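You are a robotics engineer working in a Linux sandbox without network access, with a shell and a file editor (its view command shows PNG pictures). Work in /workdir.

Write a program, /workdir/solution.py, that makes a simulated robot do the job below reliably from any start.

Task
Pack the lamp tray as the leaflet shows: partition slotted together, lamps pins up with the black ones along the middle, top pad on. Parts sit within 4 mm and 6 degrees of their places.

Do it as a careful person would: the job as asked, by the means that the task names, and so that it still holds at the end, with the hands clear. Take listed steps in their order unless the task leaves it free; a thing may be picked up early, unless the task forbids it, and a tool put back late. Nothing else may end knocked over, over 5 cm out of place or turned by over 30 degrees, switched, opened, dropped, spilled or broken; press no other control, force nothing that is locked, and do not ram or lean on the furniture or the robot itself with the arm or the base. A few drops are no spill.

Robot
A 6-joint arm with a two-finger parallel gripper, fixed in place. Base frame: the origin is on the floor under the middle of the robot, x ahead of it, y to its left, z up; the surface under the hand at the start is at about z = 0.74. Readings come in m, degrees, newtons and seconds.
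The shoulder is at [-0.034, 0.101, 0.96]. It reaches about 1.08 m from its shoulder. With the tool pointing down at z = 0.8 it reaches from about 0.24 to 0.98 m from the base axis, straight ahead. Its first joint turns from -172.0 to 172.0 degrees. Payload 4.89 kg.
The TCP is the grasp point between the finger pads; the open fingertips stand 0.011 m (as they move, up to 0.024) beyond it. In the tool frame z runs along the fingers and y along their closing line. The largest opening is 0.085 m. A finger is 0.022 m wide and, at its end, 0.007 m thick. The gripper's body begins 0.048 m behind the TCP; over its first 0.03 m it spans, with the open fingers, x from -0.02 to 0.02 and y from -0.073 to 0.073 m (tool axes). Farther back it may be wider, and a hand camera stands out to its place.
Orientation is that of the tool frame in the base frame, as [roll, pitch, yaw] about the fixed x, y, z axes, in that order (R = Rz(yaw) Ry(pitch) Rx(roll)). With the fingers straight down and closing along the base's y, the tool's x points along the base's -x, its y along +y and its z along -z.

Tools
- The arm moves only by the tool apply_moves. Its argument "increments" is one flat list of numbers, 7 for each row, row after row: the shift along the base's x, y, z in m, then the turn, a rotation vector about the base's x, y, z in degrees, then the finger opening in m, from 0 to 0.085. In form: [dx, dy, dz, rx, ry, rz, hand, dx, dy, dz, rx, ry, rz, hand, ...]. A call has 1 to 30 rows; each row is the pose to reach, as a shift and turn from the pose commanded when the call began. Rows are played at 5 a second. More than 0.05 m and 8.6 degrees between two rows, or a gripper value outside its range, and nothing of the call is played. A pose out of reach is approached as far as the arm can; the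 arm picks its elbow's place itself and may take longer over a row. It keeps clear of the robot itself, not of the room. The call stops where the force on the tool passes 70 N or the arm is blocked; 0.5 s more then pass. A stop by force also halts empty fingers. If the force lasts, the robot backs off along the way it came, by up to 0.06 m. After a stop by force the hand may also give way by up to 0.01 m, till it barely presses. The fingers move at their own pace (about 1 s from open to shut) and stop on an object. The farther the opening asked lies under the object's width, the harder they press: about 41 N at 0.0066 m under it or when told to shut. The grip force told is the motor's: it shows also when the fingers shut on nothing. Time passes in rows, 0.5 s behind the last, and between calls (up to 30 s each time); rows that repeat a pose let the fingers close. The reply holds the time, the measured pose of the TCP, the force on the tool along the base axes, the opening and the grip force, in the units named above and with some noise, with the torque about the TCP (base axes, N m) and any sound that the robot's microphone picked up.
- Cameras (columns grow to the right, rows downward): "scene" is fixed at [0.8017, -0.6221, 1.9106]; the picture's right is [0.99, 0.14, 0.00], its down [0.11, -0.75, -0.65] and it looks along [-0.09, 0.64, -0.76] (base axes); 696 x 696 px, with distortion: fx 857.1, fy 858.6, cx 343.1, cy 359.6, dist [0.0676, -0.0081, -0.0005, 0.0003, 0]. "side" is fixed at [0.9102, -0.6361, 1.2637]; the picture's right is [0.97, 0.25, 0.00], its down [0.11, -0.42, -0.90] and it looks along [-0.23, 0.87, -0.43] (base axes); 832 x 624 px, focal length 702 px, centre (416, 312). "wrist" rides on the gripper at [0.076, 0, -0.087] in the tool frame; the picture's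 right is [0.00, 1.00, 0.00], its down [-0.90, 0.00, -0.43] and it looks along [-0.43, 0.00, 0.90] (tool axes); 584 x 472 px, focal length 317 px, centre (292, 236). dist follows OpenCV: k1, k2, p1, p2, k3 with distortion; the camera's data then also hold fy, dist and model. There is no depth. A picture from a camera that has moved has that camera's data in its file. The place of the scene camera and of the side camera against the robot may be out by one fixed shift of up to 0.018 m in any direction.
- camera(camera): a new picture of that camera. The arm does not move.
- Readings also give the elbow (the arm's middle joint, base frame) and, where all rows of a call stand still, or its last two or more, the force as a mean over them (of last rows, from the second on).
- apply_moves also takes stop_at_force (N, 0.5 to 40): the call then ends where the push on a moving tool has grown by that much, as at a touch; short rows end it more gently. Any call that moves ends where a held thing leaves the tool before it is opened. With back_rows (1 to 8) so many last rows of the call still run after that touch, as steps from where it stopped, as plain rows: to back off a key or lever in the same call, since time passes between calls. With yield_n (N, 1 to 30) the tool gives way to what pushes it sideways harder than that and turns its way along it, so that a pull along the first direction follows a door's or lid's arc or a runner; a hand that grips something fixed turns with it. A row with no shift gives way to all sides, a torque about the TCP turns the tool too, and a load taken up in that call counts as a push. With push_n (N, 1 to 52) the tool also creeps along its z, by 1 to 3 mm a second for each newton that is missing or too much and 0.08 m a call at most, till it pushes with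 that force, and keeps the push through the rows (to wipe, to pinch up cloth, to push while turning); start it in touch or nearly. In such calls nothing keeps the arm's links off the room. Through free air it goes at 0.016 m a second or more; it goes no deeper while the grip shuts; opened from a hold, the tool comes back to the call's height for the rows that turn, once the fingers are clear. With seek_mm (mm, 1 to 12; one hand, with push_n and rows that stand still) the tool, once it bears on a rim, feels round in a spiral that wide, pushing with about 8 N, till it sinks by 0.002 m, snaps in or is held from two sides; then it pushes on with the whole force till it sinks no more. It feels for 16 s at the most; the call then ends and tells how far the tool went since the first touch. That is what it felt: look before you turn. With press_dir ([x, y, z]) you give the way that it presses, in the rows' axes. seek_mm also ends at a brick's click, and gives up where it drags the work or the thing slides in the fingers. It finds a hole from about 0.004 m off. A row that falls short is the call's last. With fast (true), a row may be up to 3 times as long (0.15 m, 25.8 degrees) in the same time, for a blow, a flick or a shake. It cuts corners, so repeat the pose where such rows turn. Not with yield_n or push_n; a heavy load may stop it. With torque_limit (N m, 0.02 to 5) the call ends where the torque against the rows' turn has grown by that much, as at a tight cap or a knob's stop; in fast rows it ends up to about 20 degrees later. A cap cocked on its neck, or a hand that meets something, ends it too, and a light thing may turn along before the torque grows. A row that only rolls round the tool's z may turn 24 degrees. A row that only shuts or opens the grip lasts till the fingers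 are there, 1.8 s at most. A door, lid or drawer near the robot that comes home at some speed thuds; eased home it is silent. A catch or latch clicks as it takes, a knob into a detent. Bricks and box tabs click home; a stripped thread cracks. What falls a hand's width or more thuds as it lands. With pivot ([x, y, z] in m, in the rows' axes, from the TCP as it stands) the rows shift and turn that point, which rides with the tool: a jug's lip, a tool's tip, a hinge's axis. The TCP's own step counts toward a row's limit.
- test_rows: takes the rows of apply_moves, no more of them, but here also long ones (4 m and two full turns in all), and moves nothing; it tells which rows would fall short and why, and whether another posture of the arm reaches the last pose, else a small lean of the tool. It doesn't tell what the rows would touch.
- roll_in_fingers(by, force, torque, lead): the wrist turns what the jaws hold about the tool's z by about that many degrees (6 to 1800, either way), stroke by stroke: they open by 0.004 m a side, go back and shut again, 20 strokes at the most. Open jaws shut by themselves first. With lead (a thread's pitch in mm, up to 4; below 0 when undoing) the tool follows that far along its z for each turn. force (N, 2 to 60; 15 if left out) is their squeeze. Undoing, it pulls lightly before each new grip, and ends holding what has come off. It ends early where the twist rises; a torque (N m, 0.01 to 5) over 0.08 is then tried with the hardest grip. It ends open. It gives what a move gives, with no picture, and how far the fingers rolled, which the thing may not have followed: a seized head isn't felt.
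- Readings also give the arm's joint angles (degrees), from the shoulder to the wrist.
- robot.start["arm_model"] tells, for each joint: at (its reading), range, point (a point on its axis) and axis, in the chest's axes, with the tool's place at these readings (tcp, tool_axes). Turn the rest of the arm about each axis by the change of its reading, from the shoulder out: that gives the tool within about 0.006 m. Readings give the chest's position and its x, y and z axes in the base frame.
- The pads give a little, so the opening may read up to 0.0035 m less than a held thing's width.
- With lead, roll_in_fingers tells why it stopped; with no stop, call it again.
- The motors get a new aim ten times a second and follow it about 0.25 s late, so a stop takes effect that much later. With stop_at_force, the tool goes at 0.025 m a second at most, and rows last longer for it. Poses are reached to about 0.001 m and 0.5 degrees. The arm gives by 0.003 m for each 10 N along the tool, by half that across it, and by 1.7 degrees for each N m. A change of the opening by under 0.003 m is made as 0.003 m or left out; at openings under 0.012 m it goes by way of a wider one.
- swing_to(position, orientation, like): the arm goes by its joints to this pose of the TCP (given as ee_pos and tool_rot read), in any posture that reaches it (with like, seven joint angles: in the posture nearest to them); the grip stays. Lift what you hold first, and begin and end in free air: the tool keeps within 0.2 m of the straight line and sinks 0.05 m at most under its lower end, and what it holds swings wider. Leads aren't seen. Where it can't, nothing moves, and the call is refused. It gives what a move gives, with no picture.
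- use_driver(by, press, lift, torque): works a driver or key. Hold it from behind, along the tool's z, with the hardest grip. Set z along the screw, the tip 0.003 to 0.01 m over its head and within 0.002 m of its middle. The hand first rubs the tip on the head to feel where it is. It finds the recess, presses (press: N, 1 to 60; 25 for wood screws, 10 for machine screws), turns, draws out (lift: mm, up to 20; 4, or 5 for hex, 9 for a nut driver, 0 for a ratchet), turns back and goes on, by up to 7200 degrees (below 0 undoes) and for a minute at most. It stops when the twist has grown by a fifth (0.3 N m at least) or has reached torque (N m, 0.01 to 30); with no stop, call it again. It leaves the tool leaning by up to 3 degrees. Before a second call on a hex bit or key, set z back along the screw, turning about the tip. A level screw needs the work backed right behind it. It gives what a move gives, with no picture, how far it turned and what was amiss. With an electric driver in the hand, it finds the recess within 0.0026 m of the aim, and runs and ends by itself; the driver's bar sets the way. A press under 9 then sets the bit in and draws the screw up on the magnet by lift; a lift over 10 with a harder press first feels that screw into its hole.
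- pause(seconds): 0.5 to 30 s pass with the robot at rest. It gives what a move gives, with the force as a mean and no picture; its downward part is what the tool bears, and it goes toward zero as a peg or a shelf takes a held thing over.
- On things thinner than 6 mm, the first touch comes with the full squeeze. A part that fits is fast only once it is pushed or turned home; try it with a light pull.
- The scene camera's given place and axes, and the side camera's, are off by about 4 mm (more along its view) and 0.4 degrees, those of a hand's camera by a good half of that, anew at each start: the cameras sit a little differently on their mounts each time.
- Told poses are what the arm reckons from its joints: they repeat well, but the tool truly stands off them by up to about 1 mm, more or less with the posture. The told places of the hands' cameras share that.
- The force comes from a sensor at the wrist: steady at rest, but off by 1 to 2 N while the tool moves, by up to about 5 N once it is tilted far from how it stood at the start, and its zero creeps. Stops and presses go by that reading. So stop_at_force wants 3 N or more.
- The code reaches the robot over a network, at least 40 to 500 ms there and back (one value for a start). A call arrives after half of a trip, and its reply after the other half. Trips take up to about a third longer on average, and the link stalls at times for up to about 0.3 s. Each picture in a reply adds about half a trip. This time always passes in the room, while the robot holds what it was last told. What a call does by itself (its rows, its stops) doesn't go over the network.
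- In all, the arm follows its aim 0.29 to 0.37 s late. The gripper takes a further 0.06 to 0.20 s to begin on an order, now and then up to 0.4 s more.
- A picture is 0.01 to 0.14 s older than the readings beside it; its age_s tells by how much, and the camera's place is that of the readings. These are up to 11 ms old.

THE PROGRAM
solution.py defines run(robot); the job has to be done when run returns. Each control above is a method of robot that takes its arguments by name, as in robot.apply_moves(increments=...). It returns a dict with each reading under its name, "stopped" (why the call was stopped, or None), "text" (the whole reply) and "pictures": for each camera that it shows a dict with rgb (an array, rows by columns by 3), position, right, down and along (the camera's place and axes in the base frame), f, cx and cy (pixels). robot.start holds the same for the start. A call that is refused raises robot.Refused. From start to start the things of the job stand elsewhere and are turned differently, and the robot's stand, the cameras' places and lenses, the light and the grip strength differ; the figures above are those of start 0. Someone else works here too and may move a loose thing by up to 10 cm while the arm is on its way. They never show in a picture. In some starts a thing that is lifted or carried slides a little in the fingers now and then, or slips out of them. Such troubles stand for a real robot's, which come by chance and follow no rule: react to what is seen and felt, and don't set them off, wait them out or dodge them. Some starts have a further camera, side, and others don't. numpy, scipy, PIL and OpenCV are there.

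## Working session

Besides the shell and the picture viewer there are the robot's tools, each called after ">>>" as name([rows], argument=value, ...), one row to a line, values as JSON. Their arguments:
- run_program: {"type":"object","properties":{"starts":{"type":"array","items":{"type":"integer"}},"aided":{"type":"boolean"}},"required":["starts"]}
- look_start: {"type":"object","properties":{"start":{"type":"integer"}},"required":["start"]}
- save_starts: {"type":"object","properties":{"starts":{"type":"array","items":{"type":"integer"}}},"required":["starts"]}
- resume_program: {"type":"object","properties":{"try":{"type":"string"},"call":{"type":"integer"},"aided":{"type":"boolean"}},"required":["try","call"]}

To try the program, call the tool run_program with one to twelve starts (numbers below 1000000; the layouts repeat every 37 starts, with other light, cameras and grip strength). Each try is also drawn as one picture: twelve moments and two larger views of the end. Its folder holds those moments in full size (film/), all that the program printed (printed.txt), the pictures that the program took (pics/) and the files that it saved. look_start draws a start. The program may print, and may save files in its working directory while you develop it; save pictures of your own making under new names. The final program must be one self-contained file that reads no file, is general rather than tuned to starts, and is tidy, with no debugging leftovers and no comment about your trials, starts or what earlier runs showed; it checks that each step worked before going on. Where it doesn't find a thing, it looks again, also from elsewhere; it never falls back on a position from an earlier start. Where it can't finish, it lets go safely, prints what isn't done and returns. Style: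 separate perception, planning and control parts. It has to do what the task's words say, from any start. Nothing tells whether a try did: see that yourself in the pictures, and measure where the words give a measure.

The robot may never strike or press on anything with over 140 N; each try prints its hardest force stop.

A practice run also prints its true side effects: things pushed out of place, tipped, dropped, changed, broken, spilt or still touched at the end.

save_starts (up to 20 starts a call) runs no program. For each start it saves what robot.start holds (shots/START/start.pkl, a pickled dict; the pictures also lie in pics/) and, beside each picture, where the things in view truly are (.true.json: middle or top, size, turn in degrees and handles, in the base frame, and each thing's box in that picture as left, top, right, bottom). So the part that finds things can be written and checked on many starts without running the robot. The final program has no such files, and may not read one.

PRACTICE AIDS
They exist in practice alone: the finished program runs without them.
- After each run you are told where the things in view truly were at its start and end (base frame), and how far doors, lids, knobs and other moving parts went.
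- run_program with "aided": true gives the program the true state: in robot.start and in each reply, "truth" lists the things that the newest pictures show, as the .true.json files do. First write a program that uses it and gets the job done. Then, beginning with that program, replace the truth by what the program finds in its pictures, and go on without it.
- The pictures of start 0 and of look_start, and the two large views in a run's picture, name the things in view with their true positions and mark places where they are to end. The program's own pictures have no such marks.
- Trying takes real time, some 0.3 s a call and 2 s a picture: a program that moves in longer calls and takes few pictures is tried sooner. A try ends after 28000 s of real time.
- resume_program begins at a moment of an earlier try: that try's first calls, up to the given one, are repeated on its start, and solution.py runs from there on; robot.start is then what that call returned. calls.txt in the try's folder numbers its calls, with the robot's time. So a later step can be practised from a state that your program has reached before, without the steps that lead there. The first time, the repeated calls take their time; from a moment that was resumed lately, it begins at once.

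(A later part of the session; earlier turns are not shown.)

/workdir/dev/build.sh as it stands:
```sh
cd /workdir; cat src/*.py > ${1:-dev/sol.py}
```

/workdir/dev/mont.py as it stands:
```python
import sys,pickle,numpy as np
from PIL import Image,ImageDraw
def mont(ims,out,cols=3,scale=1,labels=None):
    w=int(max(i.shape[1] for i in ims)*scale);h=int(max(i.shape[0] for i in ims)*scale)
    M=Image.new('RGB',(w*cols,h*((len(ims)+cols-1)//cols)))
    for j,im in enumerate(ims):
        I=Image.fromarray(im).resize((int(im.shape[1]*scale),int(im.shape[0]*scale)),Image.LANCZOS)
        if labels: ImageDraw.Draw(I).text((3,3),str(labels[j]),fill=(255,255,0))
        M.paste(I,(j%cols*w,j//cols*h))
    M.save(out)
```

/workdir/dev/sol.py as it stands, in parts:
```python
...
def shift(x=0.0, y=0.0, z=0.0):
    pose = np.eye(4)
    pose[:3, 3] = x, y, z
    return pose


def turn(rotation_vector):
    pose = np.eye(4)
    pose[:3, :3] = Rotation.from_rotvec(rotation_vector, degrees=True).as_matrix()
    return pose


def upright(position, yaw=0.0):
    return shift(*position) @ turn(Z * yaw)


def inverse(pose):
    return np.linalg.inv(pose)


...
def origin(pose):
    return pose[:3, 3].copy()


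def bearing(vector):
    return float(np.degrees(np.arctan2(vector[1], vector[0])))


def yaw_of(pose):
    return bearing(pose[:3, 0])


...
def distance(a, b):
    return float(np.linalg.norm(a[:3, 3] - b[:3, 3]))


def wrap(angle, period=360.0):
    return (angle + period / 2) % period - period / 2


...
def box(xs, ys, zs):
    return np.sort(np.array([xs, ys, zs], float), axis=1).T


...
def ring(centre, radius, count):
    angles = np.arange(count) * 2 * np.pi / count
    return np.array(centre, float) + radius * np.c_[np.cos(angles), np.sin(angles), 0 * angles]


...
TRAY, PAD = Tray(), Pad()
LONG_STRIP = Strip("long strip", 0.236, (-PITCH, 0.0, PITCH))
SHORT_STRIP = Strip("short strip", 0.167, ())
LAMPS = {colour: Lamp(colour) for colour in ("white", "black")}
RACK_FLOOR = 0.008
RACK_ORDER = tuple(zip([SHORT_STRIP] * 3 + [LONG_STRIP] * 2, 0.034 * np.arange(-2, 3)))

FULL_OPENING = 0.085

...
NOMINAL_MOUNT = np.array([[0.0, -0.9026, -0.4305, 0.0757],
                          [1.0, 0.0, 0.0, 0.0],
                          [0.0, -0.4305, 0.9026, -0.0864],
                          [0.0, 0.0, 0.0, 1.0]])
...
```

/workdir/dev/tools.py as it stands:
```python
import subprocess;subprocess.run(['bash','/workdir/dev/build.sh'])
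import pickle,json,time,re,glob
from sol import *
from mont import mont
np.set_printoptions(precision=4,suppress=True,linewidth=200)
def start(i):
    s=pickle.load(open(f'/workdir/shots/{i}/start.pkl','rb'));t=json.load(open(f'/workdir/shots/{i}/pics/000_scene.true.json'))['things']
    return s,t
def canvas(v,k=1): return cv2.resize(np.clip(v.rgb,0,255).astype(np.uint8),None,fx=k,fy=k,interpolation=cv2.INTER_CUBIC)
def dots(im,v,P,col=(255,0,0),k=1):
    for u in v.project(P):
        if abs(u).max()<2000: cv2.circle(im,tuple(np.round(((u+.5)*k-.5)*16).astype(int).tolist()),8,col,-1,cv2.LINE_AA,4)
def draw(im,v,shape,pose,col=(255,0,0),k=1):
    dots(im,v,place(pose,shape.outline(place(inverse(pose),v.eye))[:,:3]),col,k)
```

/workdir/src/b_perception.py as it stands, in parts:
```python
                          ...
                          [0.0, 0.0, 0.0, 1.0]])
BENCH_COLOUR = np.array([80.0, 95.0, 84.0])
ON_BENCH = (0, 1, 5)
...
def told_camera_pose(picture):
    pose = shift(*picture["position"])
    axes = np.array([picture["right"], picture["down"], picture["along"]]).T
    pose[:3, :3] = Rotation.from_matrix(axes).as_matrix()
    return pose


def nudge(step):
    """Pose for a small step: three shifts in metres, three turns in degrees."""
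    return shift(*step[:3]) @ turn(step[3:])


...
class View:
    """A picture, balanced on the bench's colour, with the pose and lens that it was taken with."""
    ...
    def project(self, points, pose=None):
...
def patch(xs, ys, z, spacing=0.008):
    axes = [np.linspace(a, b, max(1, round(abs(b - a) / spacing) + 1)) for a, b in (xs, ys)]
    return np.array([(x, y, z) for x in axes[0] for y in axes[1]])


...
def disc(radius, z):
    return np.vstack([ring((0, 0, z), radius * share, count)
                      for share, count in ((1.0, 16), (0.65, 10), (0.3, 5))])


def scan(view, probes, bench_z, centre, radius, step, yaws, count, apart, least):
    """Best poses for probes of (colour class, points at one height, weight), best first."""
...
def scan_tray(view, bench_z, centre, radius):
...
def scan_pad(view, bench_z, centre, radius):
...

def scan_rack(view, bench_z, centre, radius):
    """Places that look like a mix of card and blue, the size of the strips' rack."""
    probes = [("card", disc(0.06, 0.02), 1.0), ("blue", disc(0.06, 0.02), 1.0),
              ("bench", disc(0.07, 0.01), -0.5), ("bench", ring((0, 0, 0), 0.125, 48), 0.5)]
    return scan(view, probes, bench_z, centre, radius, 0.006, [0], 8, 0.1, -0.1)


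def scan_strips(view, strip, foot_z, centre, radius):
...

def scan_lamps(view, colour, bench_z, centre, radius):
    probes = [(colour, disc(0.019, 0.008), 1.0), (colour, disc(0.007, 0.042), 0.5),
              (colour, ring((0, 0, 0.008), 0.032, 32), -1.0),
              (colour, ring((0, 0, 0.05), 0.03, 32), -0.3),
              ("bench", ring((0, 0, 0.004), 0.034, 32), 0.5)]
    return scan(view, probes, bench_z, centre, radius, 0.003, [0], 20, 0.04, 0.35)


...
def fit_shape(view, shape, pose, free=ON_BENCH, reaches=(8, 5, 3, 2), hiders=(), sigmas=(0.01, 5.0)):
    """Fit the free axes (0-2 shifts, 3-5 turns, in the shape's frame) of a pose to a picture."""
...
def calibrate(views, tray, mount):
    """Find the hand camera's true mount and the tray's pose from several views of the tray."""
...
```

```bash
cd /workdir; sed -i 's/BENCH_COLOUR = np.array(\[80.0, 95.0, 84.0\])/BENCH_COLOUR = np.array([80, 95, 84], np.float32)/' src/b_perception.py; python3 dev/t3.py
```

```text
0 tray [ 9. 16.] 2 [0.57, 0.36] pad [0.984 0.114] 132 r=0.920 [1.0, 0.52] rack [(16, 0.15), (575, 0.05)] white n=13 min=0.77 next=[0.76, 0.52, 0.49] black n=8 min=0.79 next=[0.79, 0.5, 0.44]
1 tray [-5.  7.] 1 [0.59, 0.33] pad [ 0.9   -0.058] 136 r=0.847 [1.0, 0.5] rack [(11, 0.1), (303, 0.05)] white n=15 min=0.66 next=[0.66, 0.52, 0.45] black n=7 min=0.74 next=[0.74, 0.45, 0.4]
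2 tray [-4. 13.] 0 [0.59, 0.36] pad [0.912 0.038] 136 r=0.856 [1.0, 0.51] rack [(10, 0.1), (256, 0.07)] white n=13 min=0.75 next=[0.7, 0.52, 0.41] black n=9 min=0.80 next=[0.8, 0.55, 0.36]
3 tray [20. -8.] -2 [0.54, 0.39] pad [ 1.048 -0.038] 140 r=0.968 [0.89, 0.46] rack [(19, 0.2), (867, 0.05)] white n=14 min=0.81 next=[0.81, 0.47, 0.41] black n=9 min=0.77 next=[0.77, 0.53, 0.43]
4 tray [-13.  -2.] -1 [0.57, 0.34] pad [1.024 0.066] 132 r=0.979 [0.97, 0.52] rack [(442, 0.19), (16, 0.11)] white n=17 min=0.75 next=[0.71, 0.68, 0.68] black n=17 min=0.79 next=[0.79, 0.54, 0.51]
5 tray [-20.  20.] 1 [0.69, 0.42] pad [0.976 0.102] 136 r=0.940 [0.96, 0.52] rack [(25, 0.16), (469, 0.05)] white n=16 min=0.65 next=[0.65, 0.47, 0.46] black n=6 min=0.00 next=[0.42, 0.4, 0.37]
6 tray [-15.   1.] 0 [0.59, 0.47] pad [1.12  0.034] 40 r=1.076 [0.99, 0.51] rack [(14, 0.16), (266, 0.05)] white n=17 min=0.76 next=[0.76, 0.64, 0.51] black n=8 min=0.00 next=[0.54, 0.42, 0.37]
7 tray [16. 17.] 0 [0.59, 0.37] pad [ 1.024 -0.022] 124 r=0.949 [0.94, 0.52] rack [(26, 0.14), (548, 0.05)] white n=16 min=0.68 next=[0.68, 0.65, 0.57] black n=13 min=0.75 next=[0.75, 0.56, 0.5]
8 tray [-7.  0.] 1 [0.58, 0.4] pad [1.068 0.058] 40 r=1.017 [0.88, 0.49] rack [(560, 0.1), (899, 0.05)] white n=12 min=0.80 next=[0.71, 0.49, 0.44] black n=15 min=0.74 next=[0.74, 0.54, 0.53]
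9 tray [  7. -24.] 0 [0.58, 0.31] pad [ 0.896 -0.03 ] 120 r=0.829 [0.8, 0.44] rack [(32, 0.26), (500, 0.08)] white n=14 min=0.85 next=[0.83, 0.54, 0.54] black n=8 min=0.82 next=[0.82, 0.54, 0.48]
10 tray [-11.   7.] 1 [0.58, 0.42] pad [0.916 0.03 ] 132 r=0.867 [0.98, 0.51] rack [(8, 0.08), (533, 0.05)] white n=14 min=0.69 next=[0.69, 0.65, 0.64] black n=9 min=0.73 next=[0.73, 0.52, 0.47]
11 tray [-1. 23.] -1 [0.56, 0.42] pad [0.996 0.118] 132 r=0.942 [0.91, 0.52] rack [(18, 0.16), (541, 0.05)] white n=17 min=0.63 next=[0.6, 0.55, 0.48] black n=4 min=0.00 next=[0.39]
12 tray [-2.  1.] 1 [0.51, 0.45] pad [0.972 0.098] 140 r=0.919 [0.85, 0.45] rack [(500, 0.15), (544, 0.12)] white n=16 min=0.83 next=[0.7, 0.58, 0.53] black n=13 min=0.85 next=[0.85, 0.47, 0.47]
13 tray [ -2. -13.] -2 [0.64, 0.44] pad [ 1.068 -0.014] 136 r=1.010 [0.9, 0.45] rack [(19, 0.24), (486, 0.14)] white n=19 min=0.82 next=[0.82, 0.54, 0.47] black n=10 min=0.83 next=[0.83, 0.5, 0.5]
14 tray [-3. 13.] 0 [0.58, 0.42] pad [ 0.932 -0.018] 136 r=0.876 [1.0, 0.52] rack [(15, 0.14), (542, 0.05)] white n=14 min=0.76 next=[0.76, 0.5, 0.47] black n=12 min=0.79 next=[0.79, 0.5, 0.46]
15 tray [-5. -1.] 2 [0.58, 0.37] pad [1.004 0.014] 136 r=0.949 [1.0, 0.52] rack [(13, 0.08), (476, 0.03)] white n=16 min=0.76 next=[0.78, 0.76, 0.72] black n=9 min=0.78 next=[0.78, 0.58, 0.44]
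16 tray [ 2. 13.] 1 [0.58, 0.3] pad [0.996 0.126] 136 r=0.941 [0.99, 0.52] rack [(17, 0.16), (354, 0.06)] white n=13 min=0.70 next=[0.7, 0.51, 0.45] black n=12 min=0.78 next=[0.78, 0.51, 0.48]
17 tray [ -8. -10.] -1 [0.59, 0.36] pad [1.076 0.014] 132 r=1.024 [1.0, 0.52] rack [(26, 0.15), (328, 0.05)] white n=14 min=0.68 next=[0.68, 0.52, 0.44] black n=10 min=0.79 next=[0.79, 0.49, 0.4]
18 tray [-12.  -8.] 2 [0.58, 0.39] pad [ 1.08  -0.018] 132 r=1.032 [0.92, 0.52] rack [(28, 0.13), (444, 0.03)] white n=17 min=0.68 next=[0.68, 0.53, 0.5] black n=6 min=0.74 next=[0.74, 0.46, 0.36]
19 tray [ -2. -10.] 1 [0.56, 0.38] pad [ 1.004 -0.086] 132 r=0.949 [1.0, 0.52] rack [(15, 0.09), (546, 0.06)] white n=18 min=0.79 next=[0.79, 0.53, 0.52] black n=15 min=0.83 next=[0.83, 0.56, 0.44]
20 tray [ 10. -12.] 0 [0.67, 0.41] pad [0.924 0.098] 132 r=0.861 [0.99, 0.52] rack [(17, 0.12), (390, 0.06)] white n=17 min=0.83 next=[0.83, 0.56, 0.45] black n=13 min=0.83 next=[0.83, 0.47, 0.47]
21 tray [-9.  6.] 1 [0.58, 0.38] pad [ 1.048 -0.07 ] 140 r=1.000 [0.94, 0.52] rack [(12, 0.12), (335, 0.05)] white n=20 min=0.00 next=[0.59, 0.53, 0.5] black n=5 min=0.73 next=[0.73, 0.37]
22 tray [-13. -12.] 0 [0.64, 0.36] pad [0.948 0.066] 132 r=0.904 [0.93, 0.45] rack [(19, 0.13), (538, 0.12)] white n=14 min=0.88 next=[0.85, 0.52, 0.49] black n=8 min=0.80 next=[0.8, 0.45, 0.45]
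23 tray [-20.  11.] 1 [0.58, 0.47] pad [1.056 0.074] 36 r=1.018 [0.94, 0.52] rack [(18, 0.15), (306, 0.05)] white n=15 min=0.67 next=[0.67, 0.58, 0.47] black n=8 min=0.70 next=[0.7, 0.46, 0.44]
24 tray [23. -4.] 1 [0.64, 0.3] pad [0.984 0.114] 136 r=0.909 [1.0, 0.51] rack [(18, 0.13), (306, 0.05)] white n=16 min=0.81 next=[0.8, 0.69, 0.52] black n=7 min=0.84 next=[0.84, 0.47, 0.44]
25 tray [-18.   6.] 0 [0.59, 0.37] pad [0.976 0.062] 148 r=0.936 [1.0, 0.52] rack [(17, 0.17), (303, 0.05)] white n=15 min=0.78 next=[0.77, 0.7, 0.52] black n=9 min=0.35 next=[0.54, 0.49, 0.45]
26 tray [10.  9.] 2 [0.57, 0.46] pad [ 1.096 -0.062] 48 r=1.028 [0.96, 0.57] rack [(19, 0.13), (432, 0.12)] white n=16 min=0.80 next=[0.8, 0.76, 0.75] black n=10 min=0.82 next=[0.82, 0.56, 0.48]
27 tray [-5. -1.] 2 [0.58, 0.34] pad [ 1.104 -0.038] 40 r=1.050 [0.92, 0.51] rack [(2, 0.11), (458, 0.06)] white n=16 min=0.61 next=[0.61, 0.61, 0.61] black n=9 min=0.76 next=[0.76, 0.55, 0.46]
28 tray [-16.  15.] -2 [0.54, 0.35] pad [ 1.04  -0.106] 124 r=1.003 [0.9, 0.52] rack [(13, 0.1), (482, 0.04)] white n=20 min=0.54 next=[0.58, 0.58, 0.54] black n=7 min=0.56 next=[0.56, 0.5, 0.46]
29 tray [-17.  19.] 1 [0.57, 0.41] pad [1.084 0.11 ] 128 r=1.045 [1.0, 0.52] rack [(21, 0.14), (292, 0.05)] white n=14 min=0.79 next=[0.79, 0.53, 0.45] black n=7 min=0.83 next=[0.83, 0.5, 0.41]
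30 tray [ -1. -16.] -1 [0.56, 0.4] pad [ 1.048 -0.026] 140 r=0.989 [0.98, 0.52] rack [(463, 0.09), (4, 0.07)] white n=17 min=0.71 next=[0.71, 0.7, 0.62] black n=12 min=0.76 next=[0.76, 0.55, 0.51]
31 tray [ 2. -0.] 1 [0.56, 0.4] pad [1.08  0.082] 20 r=1.021 [0.96, 0.51] rack [(5, 0.12), (496, 0.09)] white n=18 min=0.67 next=[0.71, 0.67, 0.64] black n=8 min=0.78 next=[0.78, 0.55, 0.49]
32 tray [-5. -9.] -1 [0.58, 0.48] pad [1.036 0.082] 128 r=0.985 [0.99, 0.52] rack [(4, 0.18), (486, 0.06)] white n=18 min=0.68 next=[0.64, 0.57, 0.52] black n=7 min=0.73 next=[0.73, 0.54, 0.52]
33 tray [  5. -13.] -1 [0.69, 0.35] pad [1.    0.046] 136 r=0.937 [1.0, 0.52] rack [(17, 0.15), (337, 0.05)] white n=14 min=0.61 next=[0.61, 0.53, 0.45] black n=9 min=0.60 next=[0.6, 0.56, 0.46]
34 tray [-13.  16.] 1 [0.57, 0.42] pad [ 1.048 -0.022] 68 r=1.002 [0.92, 0.5] rack [(19, 0.16), (441, 0.14)] white n=17 min=0.71 next=[0.71, 0.71, 0.64] black n=11 min=0.71 next=[0.71, 0.5, 0.46]
35 tray [-4.  6.] 0 [0.58, 0.37] pad [1.072 0.122] 32 r=1.023 [0.92, 0.47] rack [(9, 0.2), (321, 0.05)] white n=19 min=0.62 next=[0.62, 0.61, 0.59] black n=9 min=0.69 next=[0.69, 0.5, 0.43]
36 tray [-8. 10.] 1 [0.58, 0.33] pad [1.096 0.054] 136 r=1.045 [1.0, 0.52] rack [(12, 0.14), (299, 0.05)] white n=14 min=0.76 next=[0.75, 0.52, 0.42] black n=13 min=0.78 next=[0.78, 0.53, 0.43]
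0.4343442916870117 0.1806330680847168
```

```bash
cd /workdir; cat > dev/t4.py <<'E'
from tools import *
s,T=start(0);V=[View(p,told_camera_pose(p)) for p in(s['pictures']['scene'],s['pictures']['side'])]
Q=[]
for a,b in(((466,149),(548,139)),((665,280),(765,193)),((563,434),(659,396))):
    r=least_squares(lambda P:np.r_[V[0].project(P)-a,V[1].project(P)-b],[.9,.3,.8]);Q.append(r.x);print(r.x,r.fun)
print(np.linalg.norm(Q[0]-Q[1]),bearing(Q[1]-Q[0]),Q[1]-Q[2],np.linalg.norm((Q[1]-Q[2])[:2]))
mount=NOMINAL_MOUNT@shift(-.0004,.0026,-.0021)@turn([.13,-.05,.03])
def wview(pic,ee,w,m=mount):
    tool=told_camera_pose(pic)@inverse(NOMINAL_MOUNT);tool[:3,3]=ee
    return View(pic,tool@m,tool,w)
L=pickle.load(open('runs/003_start0/log.pkl','rb'));rows=[l for l in open('runs/003_start0/printed.txt') if l.startswith('go')];del rows[23]
W=lambda i,m=mount:wview(L[i][1]['pictures']['wrist'],eval(re.findall(r'\[([^\]]*)\]',rows[i])[1]),[.085,.06,.04,.02,0][max(0,i-22)],m)
L2=pickle.load(open('runs/004_start0/log.pkl','rb'))
W2=lambda i:wview(L2[i][1]['pictures']['wrist'],L2[i][1]['read']['ee_pos'],L2[i][1]['read']['width'])
if __name__=='__main__':
    t0=time.time();m,tr,sup=calibrate([W(i,NOMINAL_MOUNT) for i in range(9)],upright((.746,.27,.74),57),NOMINAL_MOUNT);print(time.time()-t0,(inverse(NOMINAL_MOUNT)@m)[:3,3],origin(tr),yaw_of(tr),sup)
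    for i in range(10):
        f=fit_shape(W(i,m),TRAY,tr@nudge([.002,-.002,0,0,0,.5]));print(i,(origin(f.pose)-origin(tr))*1e3,round(yaw_of(f.pose)-yaw_of(tr),2),round(f.support,2),round(f.spread*1e3,2))
    for v in (W(13),W(14),W(15),W(0),W2(0)):
      t0=time.time()
      for S in(LONG_STRIP,SHORT_STRIP):
        c=scan_strips(v,S,.748,(.8,-.01),.12);o=[]
        for P,sc in c[:7]:
            f=fit_shape(v,S,P,reaches=(3,2,2));o.append((origin(f.pose)[:2].round(4).tolist(),round(yaw_of(f.pose),1),round(sc,2),round(f.support,2),round(f.spread*1e3,2)))
        print(S.name,o)
      print(time.time()-t0)
    ims=[]
    for v in(W(22),W(24),W(26)):
        im=canvas(v);im[cv2.Canny((v.clear*255).astype(np.uint8),50,100)>0]=(255,255,0);ims.append(im)
    for i,k,p in((8,'white',(.5102,.3403)),(14,'black',(.4572,.2683)),(7,'white',(.5102,.3403)),(13,'black',(.4572,.2683)),(10,'white',(.5102,.3403)),(16,'black',(.4572,.2683))):
        v=W2(i);f=fit_shape(v,LAMPS[k],upright((*p,.74)),free=(0,1),reaches=(4,3,2));print(origin(f.pose),f.support,f.spread)
        im=canvas(v,2);draw(im,v,LAMPS[k],f.pose,k=2);u=(2*v.project(origin(f.pose)+Z*.03)).astype(int);y=max(0,u[1]-236);ims.append(im[y:y+472,u[0]-292:u[0]+292])
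    mont(ims,'v/a.png',3)
E
python3 dev/t4.py
```

```text
[0.8287 0.642  1.0051] [-2.8151  0.1828  2.8571 -0.2378]
[1.1369 0.3611 1.0053] [-4.043  -0.6022  3.5146  0.1084]
[1.0358 0.2536 0.7389] [-4.9427 -0.151   4.0578 -0.1165]
0.41703600882980385 -42.34434082543863 [0.1011 0.1075 0.2665] 0.14759177564962445
0.5216493606567383 [-0.0005  0.0036 -0.0041] [0.7421 0.2754 0.7421] 58.252692385714646 0.8594847775175644
0 [-0.3348  0.1424  0.    ] -0.0 0.94 0.05
1 [ 0.0665 -0.0277  0.    ] 0.02 0.97 0.03
2 [-0.0043 -0.0403  0.    ] -0.01 1.0 0.03
3 [0.0283 0.1002 0.    ] 0.01 1.0 0.04
4 [-0.0134 -0.0257  0.    ] -0.0 0.99 0.03
5 [-0.0004 -0.0593  0.    ] 0.04 0.99 0.03
6 [-0.0748 -0.0221  0.    ] -0.04 0.98 0.05
7 [-0.0151 -0.0643  0.    ] -0.02 0.93 0.04
8 [0.0005 0.0676 0.    ] 0.02 0.95 0.05
9 [-0.3931  0.2919  0.    ] -0.01 0.94 0.04
long strip [([0.8582, 0.0257], 124.8, 0.35, 1.0, 0.16), ([0.7269, -0.0243], 124.8, 0.31, 0.73, 0.21), ([0.8303, 0.0062], 124.8, 0.31, 0.95, 0.16), ([0.766, -0.0805], 124.8, 0.29, 0.71, 0.14), ([0.7548, -0.005], 124.8, 0.28, 0.64, 0.22), ([0.8215, 0.0785], 124.8, 0.27, 0.71, 0.24), ([0.848, 0.0403], 124.8, 0.27, 0.79, 4.0)]
short strip [([0.7464, -0.0523], 124.8, 0.43, 1.0, 0.14), ([0.7742, -0.0329], 124.8, 0.4, 0.91, 0.15), ([0.8384, 0.0541], 124.8, 0.38, 0.93, 0.16), ([0.8022, -0.0136], 124.8, 0.37, 0.84, 0.15), ([0.8782, -0.0032], 124.8, 0.36, 0.9, 0.27), ([0.7349, -0.0359], 124.8, 0.31, 0.82, 10.0), ([0.7589, -0.0704], 124.9, 0.31, 0.8, 10.0)]
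0.458939790725708
long strip [([0.7266, -0.0242], 124.8, 0.31, 0.76, 0.16), ([0.7657, -0.0805], 124.9, 0.3, 0.71, 0.16), ([0.7471, -0.0537], 124.9, 0.27, 0.63, 10.0), ([0.7545, -0.0048], 124.7, 0.27, 0.64, 0.17), ([0.7935, -0.0611], 124.7, 0.26, 0.64, 0.17), ([0.92, 0.098], 124.5, 0.25, 0.0, 1000.0), ([0.7771, -0.0373], 124.7, 0.24, 0.6, 10.0)]
short strip [([0.7461, -0.0523], 124.9, 0.45, 1.0, 0.15), ([0.774, -0.0329], 124.7, 0.39, 0.93, 0.16), ([0.7576, -0.0688], 124.9, 0.33, 0.82, 10.0), ([0.802, -0.0135], 124.8, 0.32, 0.8, 0.18), ([0.7336, -0.0343], 124.9, 0.32, 0.8, 10.0), ([0.8587, 0.0247], 124.7, 0.31, 0.86, 10.0), ([0.92, 0.098], 124.5, 0.3, 0.0, 1000.0)]
0.4500861167907715
long strip [([0.858, 0.0254], 124.8, 0.38, 0.95, 0.12), ([0.7659, -0.0806], 124.8, 0.33, 0.61, 0.14), ([0.727, -0.0246], 124.8, 0.33, 0.61, 0.27), ([0.8301, 0.0059], 124.8, 0.33, 0.97, 0.12), ([0.7448, -0.0503], 124.8, 0.31, 0.52, 10.0), ([0.8451, 0.044], 124.8, 0.29, 0.77, 10.0), ([0.8721, 0.0051], 124.8, 0.29, 0.75, 10.0)]
short strip [([0.7463, -0.0524], 124.8, 0.49, 0.82, 0.15), ([0.7743, -0.0328], 124.8, 0.38, 0.88, 0.15), ([0.7584, -0.0697], 124.8, 0.37, 0.67, 10.0), ([0.7344, -0.0352], 124.8, 0.37, 0.6, 10.0), ([0.8383, 0.0538], 124.8, 0.37, 0.84, 0.12), ([0.8778, -0.0031], 124.8, 0.35, 0.91, 0.3), ([0.8022, -0.0134], 124.8, 0.33, 1.0, 0.14)]
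0.4791557788848877
long strip [([0.7985, 0.0512], 124.8, 0.22, 0.69, 0.91), ([0.8298, 0.0062], 124.8, 0.19, 0.93, 0.32), ([0.7698, 0.0334], 124.8, 0.18, 0.66, 10.0), ([0.713, 0.0556], 124.7, 0.16, 0.4, 4.93), ([0.8218, -0.0415], 124.8, 0.16, 1.0, 0.32), ([0.8062, -0.0191], 124.7, 0.15, 0.95, 0.85), ([0.6995, -0.0085], 159.0, 0.15, 0.0, 1000.0)]
short strip [([0.7895, 0.005], 124.7, 0.25, 0.92, 10.0), ([0.8125, 0.0311], 124.8, 0.24, 0.88, 0.41), ([0.8021, -0.0131], 124.7, 0.21, 1.0, 0.32), ([0.7326, 0.0274], 124.7, 0.21, 0.52, 5.25), ([0.8259, 0.0118], 124.8, 0.2, 0.89, 2.96), ([0.7872, -0.0413], 157.3, 0.19, 0.12, 0.86), ([0.8117, 0.0913], 125.1, 0.19, 0.42, 9.99)]
0.4734630584716797
long strip [([0.8617, 0.0201], 124.8, 0.37, 0.88, 10.0), ([0.7658, -0.0806], 124.9, 0.36, 1.0, 0.12), ([0.7267, -0.0246], 124.9, 0.34, 0.9, 0.24), ([0.7385, -0.0415], 124.9, 0.33, 0.77, 10.0), ([0.7521, -0.0609], 124.9, 0.33, 0.77, 10.0), ([0.7939, -0.0614], 124.8, 0.32, 0.99, 0.12), ([0.7489, 0.0034], 124.8, 0.31, 0.83, 10.0)]
short strip [([0.7461, -0.0524], 124.9, 0.51, 1.0, 0.12), ([0.7717, -0.0294], 124.8, 0.44, 0.94, 10.0), ([0.7342, -0.0353], 124.9, 0.41, 0.81, 10.0), ([0.7583, -0.0698], 124.9, 0.4, 0.88, 10.0), ([0.8022, -0.0135], 124.8, 0.39, 0.88, 0.12), ([0.7219, -0.0176], 124.8, 0.36, 0.78, 10.0), ([0.7581, -0.0099], 124.9, 0.35, 0.78, 10.0)]
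0.4797792434692383
[0.5141 0.3397 0.74  ] 0.8518518518518519 0.0001522055800305675
[0.4608 0.2673 0.74  ] 0.8425925925925926 0.00013663446204319337
[0.5103 0.3393 0.74  ] 0.7037037037037037 6.89128372863616e-05
[0.4579 0.2674 0.74  ] 1.0 5.5471069678489844e-05
[0.5111 0.3397 0.74  ] 0.91 5.7848592010664204e-05
[0.4583 0.2674 0.74  ] 0.865979381443299 6.887910136181226e-05
```

View /workdir/v/a.png

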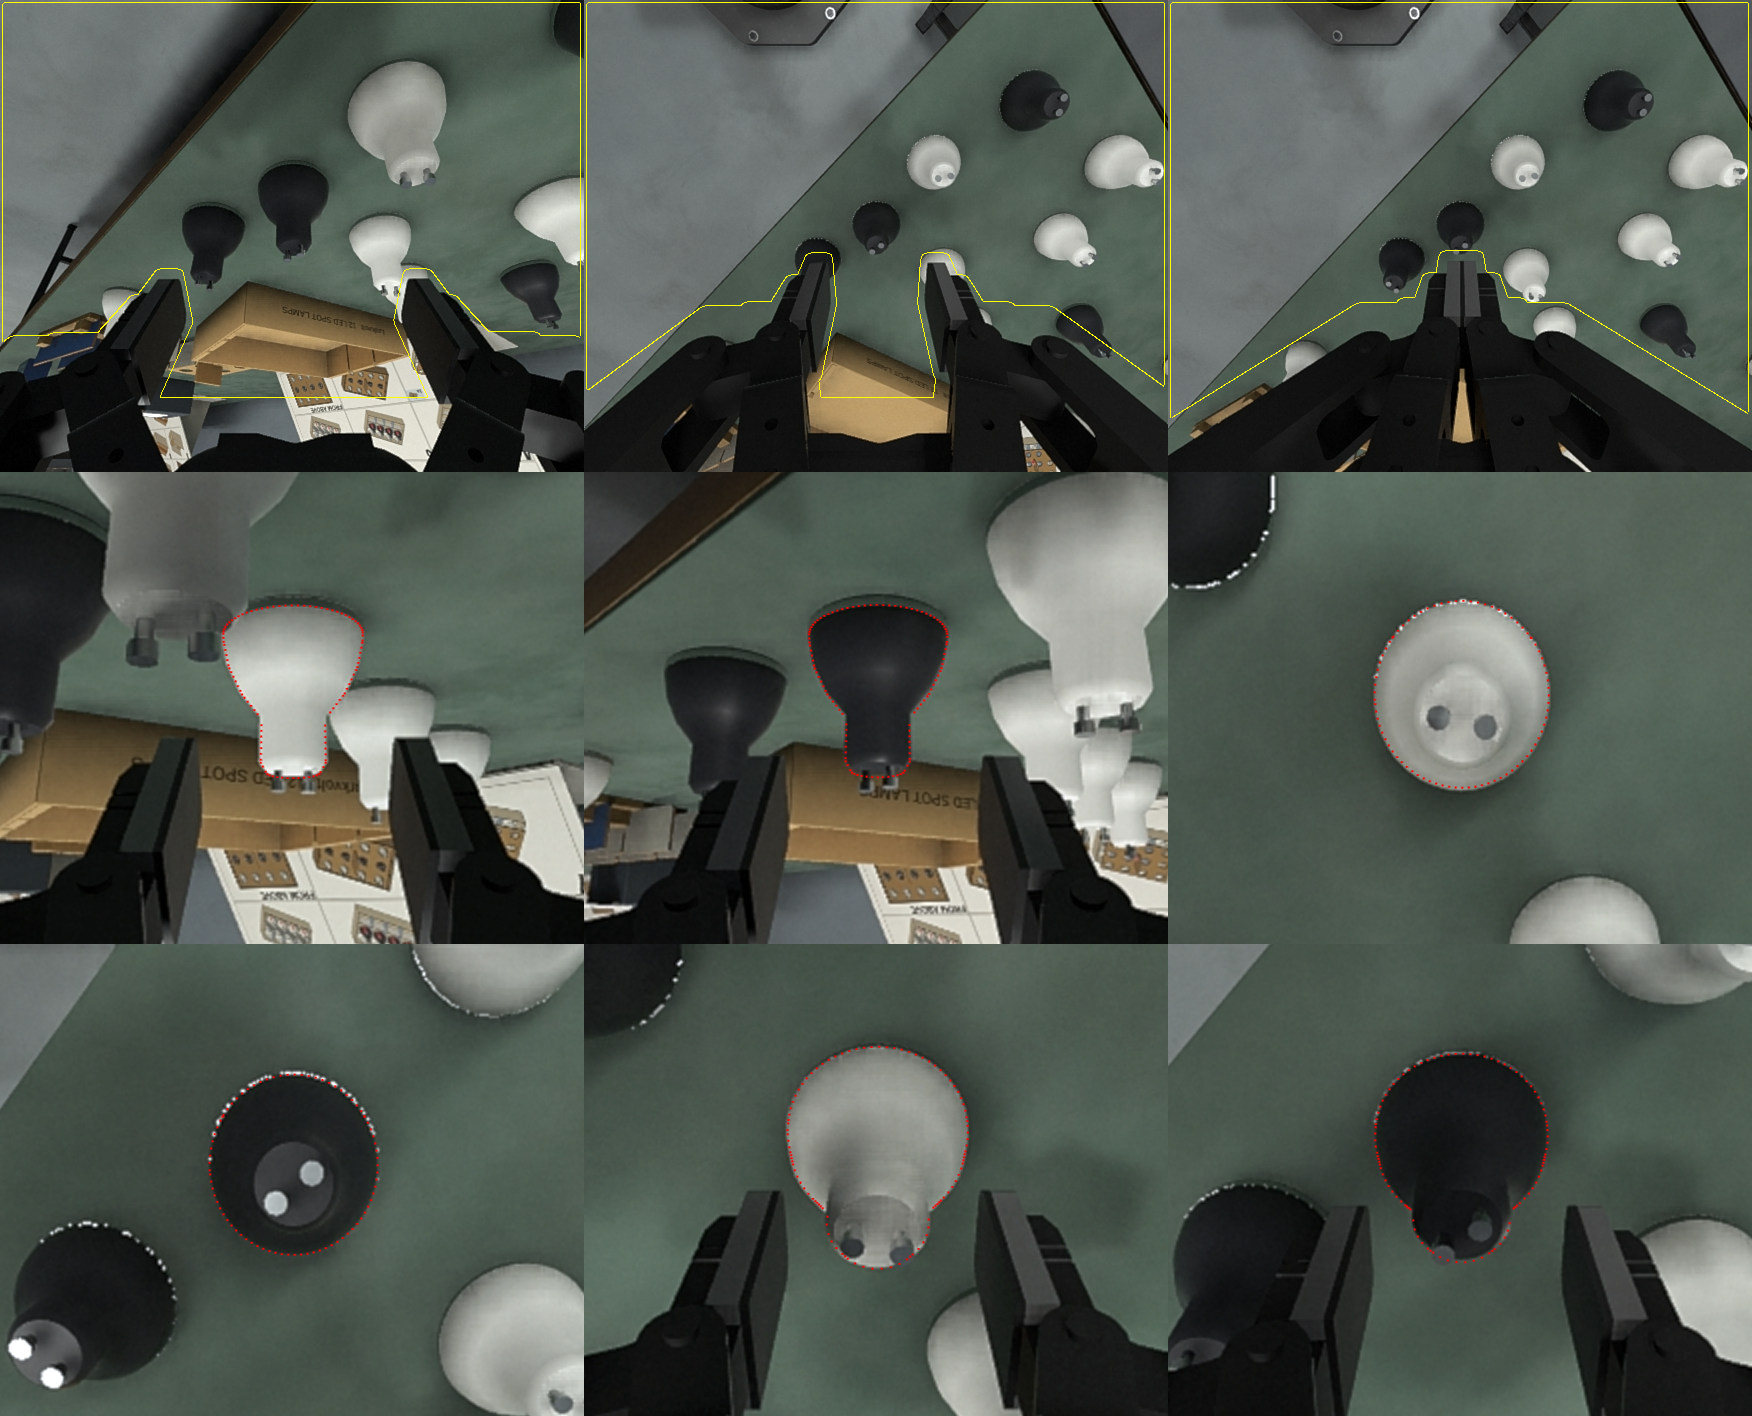

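```bash
cd /workdir
python3 - <<'E'
import re
p='/workdir/src/b_perception.py';s=open(p).read()
a=s.index('def scan_rack(');b=s.index('def scan_lamps(')
s=s[:a]+'''def scan_clutter(view, bench_z, centre, radius):
    """Places that look like a mix of card and blue, the size of the strips' rack."""
    probes = [("card", disc(0.06, 0.02), 1.0), ("blue", disc(0.06, 0.02), 1.0),
              ("bench", disc(0.07, 0.01), -0.5), ("bench", ring((0, 0, 0), 0.125, 48), 0.5)]
    return scan(view, probes, bench_z, centre, radius, 0.006, [0], 10, 0.1, -0.1)


def scan_strips(view, strips, foot_z, centre, radius, yaws):
    """Places for a set of (strip, sideways offset) that stand side by side on their edges."""
    tops, flanks, ends, beyond = [], [], [], []
    for strip, y in strips:
        half, top = strip.length / 2, strip.HEIGHT
        tops.append(patch((-half, half), (y, y), top, 0.002))
        for side in (1, -1):
            flanks.append(tops[-1] + side * 0.004 * Y)
            ends.append(patch((side * (half - 0.014), side * (half - 0.002)), (y, y), top, 0.002))
            beyond.append(ends[-1] + side * 0.016 * X)
    probes = [("glow", np.vstack(points), weight)
              for points, weight in ((tops, 1.0), (flanks, -1.0), (ends, 0.3), (beyond, -0.3))]
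    return scan(view, probes, foot_z, centre, radius, 0.002, yaws, 3, 0.02, 0.04)


def scan_leaflets(view, bench_z, centre, radius):
    def line(low, high, rise):
        run = rise * LEAFLET_RUN / LEAFLET_RISE
        return patch((low, high), (run, run), rise)

    half = LEAFLET_WIDTH / 2
    probes = [("paper", line(-half, half, -0.012), -1.0),
              ("paper", line(-half, half, LEAFLET_RISE + 0.012), -1.0)]
    for rise in (0.008, 0.09, 0.18, LEAFLET_RISE - 0.008):
        beside = np.vstack([line(s * (half + 0.008), s * (half + 0.03), rise) for s in (1, -1)])
        probes += [("paper", line(0.005 - half, half - 0.005, rise), 0.8), ("paper", beside, -0.3)]
    return scan(view, probes, bench_z, centre, radius, 0.008, range(0, 360, 3), 2, 0.4, 0.45)


'''+s[b:]
open(p,'w').write(s)
p='/workdir/src/a_parts.py';s=open(p).read()
s=s.replace('''FULL_OPENING = 0.085''','''RACK_BOX = box((-0.07, 0.07), (-0.085, 0.085), (0, 0.021))
LEAFLET_WIDTH, LEAFLET_RUN, LEAFLET_RISE = 0.42, 0.148, 0.262

FULL_OPENING = 0.085''').replace('''np.arange(-2, 3)))

RACK_BOX''','''np.arange(-2, 3)))
RACK_BOX''')
open(p,'w').write(s)
E
cat > dev/t3.py <<'E'
from tools import *
ims=[]
for i in range(37):
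    s,T=start(i);p=s['pictures']['scene'];v=View(p,told_camera_pose(p));t0=time.time();c=(0.7,0.15)
    tr=scan_tray(v,.74,c,.65);pd=scan_pad(v,.74,c,.65);rk=scan_clutter(v,.74,c,.65)
    st=[x for x in T if 'strip' in x['name']];rc=np.mean([x['centre'][:2] for x in st],0)
    rk=[r for r in rk if distance(r[0],tr[0][0])>.15 and distance(r[0],pd[0][0])>.13]
    c2=sorted([x for r in rk[:5] for x in scan_strips(v,RACK_ORDER,.748,origin(r[0]),.05,range(0,360,2))[:1]],key=lambda x:-x[1])
    t1=time.time();lf=scan_leaflets(v,.74,c,.7)
    print(i,[(round(np.linalg.norm(origin(r[0])[:2]-rc)*1e3),round(wrap(yaw_of(r[0])-st[0]['yaw'])),round(r[1],2)) for r in c2[:2]],[(origin(l[0])[:2].round(2).tolist(),round(yaw_of(l[0])),round(l[1],2)) for l in lf])
print(t1-t0,time.time()-t1)
E
python3 dev/t3.py
```

```text
0 [(17, -1, 0.2)] [([0.88, 0.4], -45, 0.9)]
1 [(10, -1, 0.25)] [([0.8, 0.28], -48, 0.89)]
2 [(10, 0, 0.28), (274, -94, 0.04)] [([0.82, 0.33], -51, 0.89)]
3 [(21, -1, 0.17)] [([0.97, 0.21], -45, 0.87)]
4 [(13, 0, 0.16), (424, -120, 0.12)] [([0.92, 0.34], -48, 0.91)]
5 [(20, 1, 0.24)] [([0.82, 0.47], -39, 0.69)]
6 [(11, 1, 0.23)] [([0.85, 0.28], -42, 0.84)]
7 [(21, -1, 0.2)] [([0.94, 0.27], -45, 0.85)]
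8 [(15, -1, 0.14), (571, -69, 0.09)] [([0.84, 0.37], -45, 0.89), ([1.4, -0.26], -33, 0.54)]
9 [(29, -1, 0.12), (474, 173, 0.06)] [([0.8, 0.28], -45, 0.76)]
10 [(10, -1, 0.21), (265, -91, 0.05)] [([0.82, 0.31], -48, 0.91)]
11 [(20, 1, 0.23)] [([0.85, 0.45], -45, 0.83)]
12 [(5, -1, 0.18), (641, -179, 0.06)] [([0.91, 0.33], -48, 0.86)]
13 [(11, 0, 0.13), (436, 88, 0.06)] [([0.97, 0.3], -42, 0.79)]
14 [(13, 0, 0.24)] [([0.81, 0.27], -48, 0.9)]
15 [(7, -1, 0.19)] [([0.92, 0.28], -48, 0.89)]
16 [(9, -1, 0.24)] [([0.85, 0.45], -48, 0.86)]
17 [(13, 1, 0.24)] [([1.02, 0.25], -48, 0.77)]
18 [(12, 1, 0.24), (343, -83, 0.05)] [([0.95, 0.29], -42, 0.88), ([0.44, 0.85], 105, 0.49)]
19 [(9, -1, 0.24)] [([0.88, 0.26], -48, 0.89)]
20 [(19, 0, 0.27)] [([0.83, 0.37], -39, 0.72)]
21 [(9, 0, 0.25)] [([0.97, 0.25], -42, 0.82)]
22 [(16, 0, 0.09), (483, -78, 0.09)] [([0.82, 0.39], -48, 0.72)]
23 [(21, 0, 0.22)] [([0.9, 0.41], -45, 0.91)]
24 [(16, 0, 0.25)] [([0.89, 0.37], -48, 0.83)]
25 [(15, 1, 0.27)] [([0.8, 0.38], -45, 0.88)]
26 [(13, -1, 0.2), (376, 121, 0.09)] [([0.92, 0.25], -45, 0.9)]
27 [(3, 1, 0.25), (340, -101, 0.07)] [([0.91, 0.25], -45, 0.92)]
28 [(19, 0, 0.18)] [([0.94, 0.21], -48, 0.9)]
29 [(19, 1, 0.2)] [([1.0, 0.38], -48, 0.83)]
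30 [(13, 0, 0.17), (409, -64, 0.05)] [([0.87, 0.28], -42, 0.89)]
31 [(3, 0, 0.22), (469, 90, 0.06)] [([0.88, 0.4], -48, 0.92)]
32 [(9, -1, 0.21), (445, -49, 0.05)] [([0.81, 0.37], -45, 0.81)]
33 [(15, 0, 0.27)] [([0.92, 0.29], -48, 0.85)]
34 [(16, 1, 0.22), (442, -85, 0.08)] [([0.83, 0.29], -48, 0.85)]
35 [(7, -1, 0.24)] [([0.84, 0.37], -45, 0.91)]
36 [(12, 0, 0.27)] [([1.01, 0.31], -42, 0.9)]
0.9199929237365723 0.23406457901000977
```

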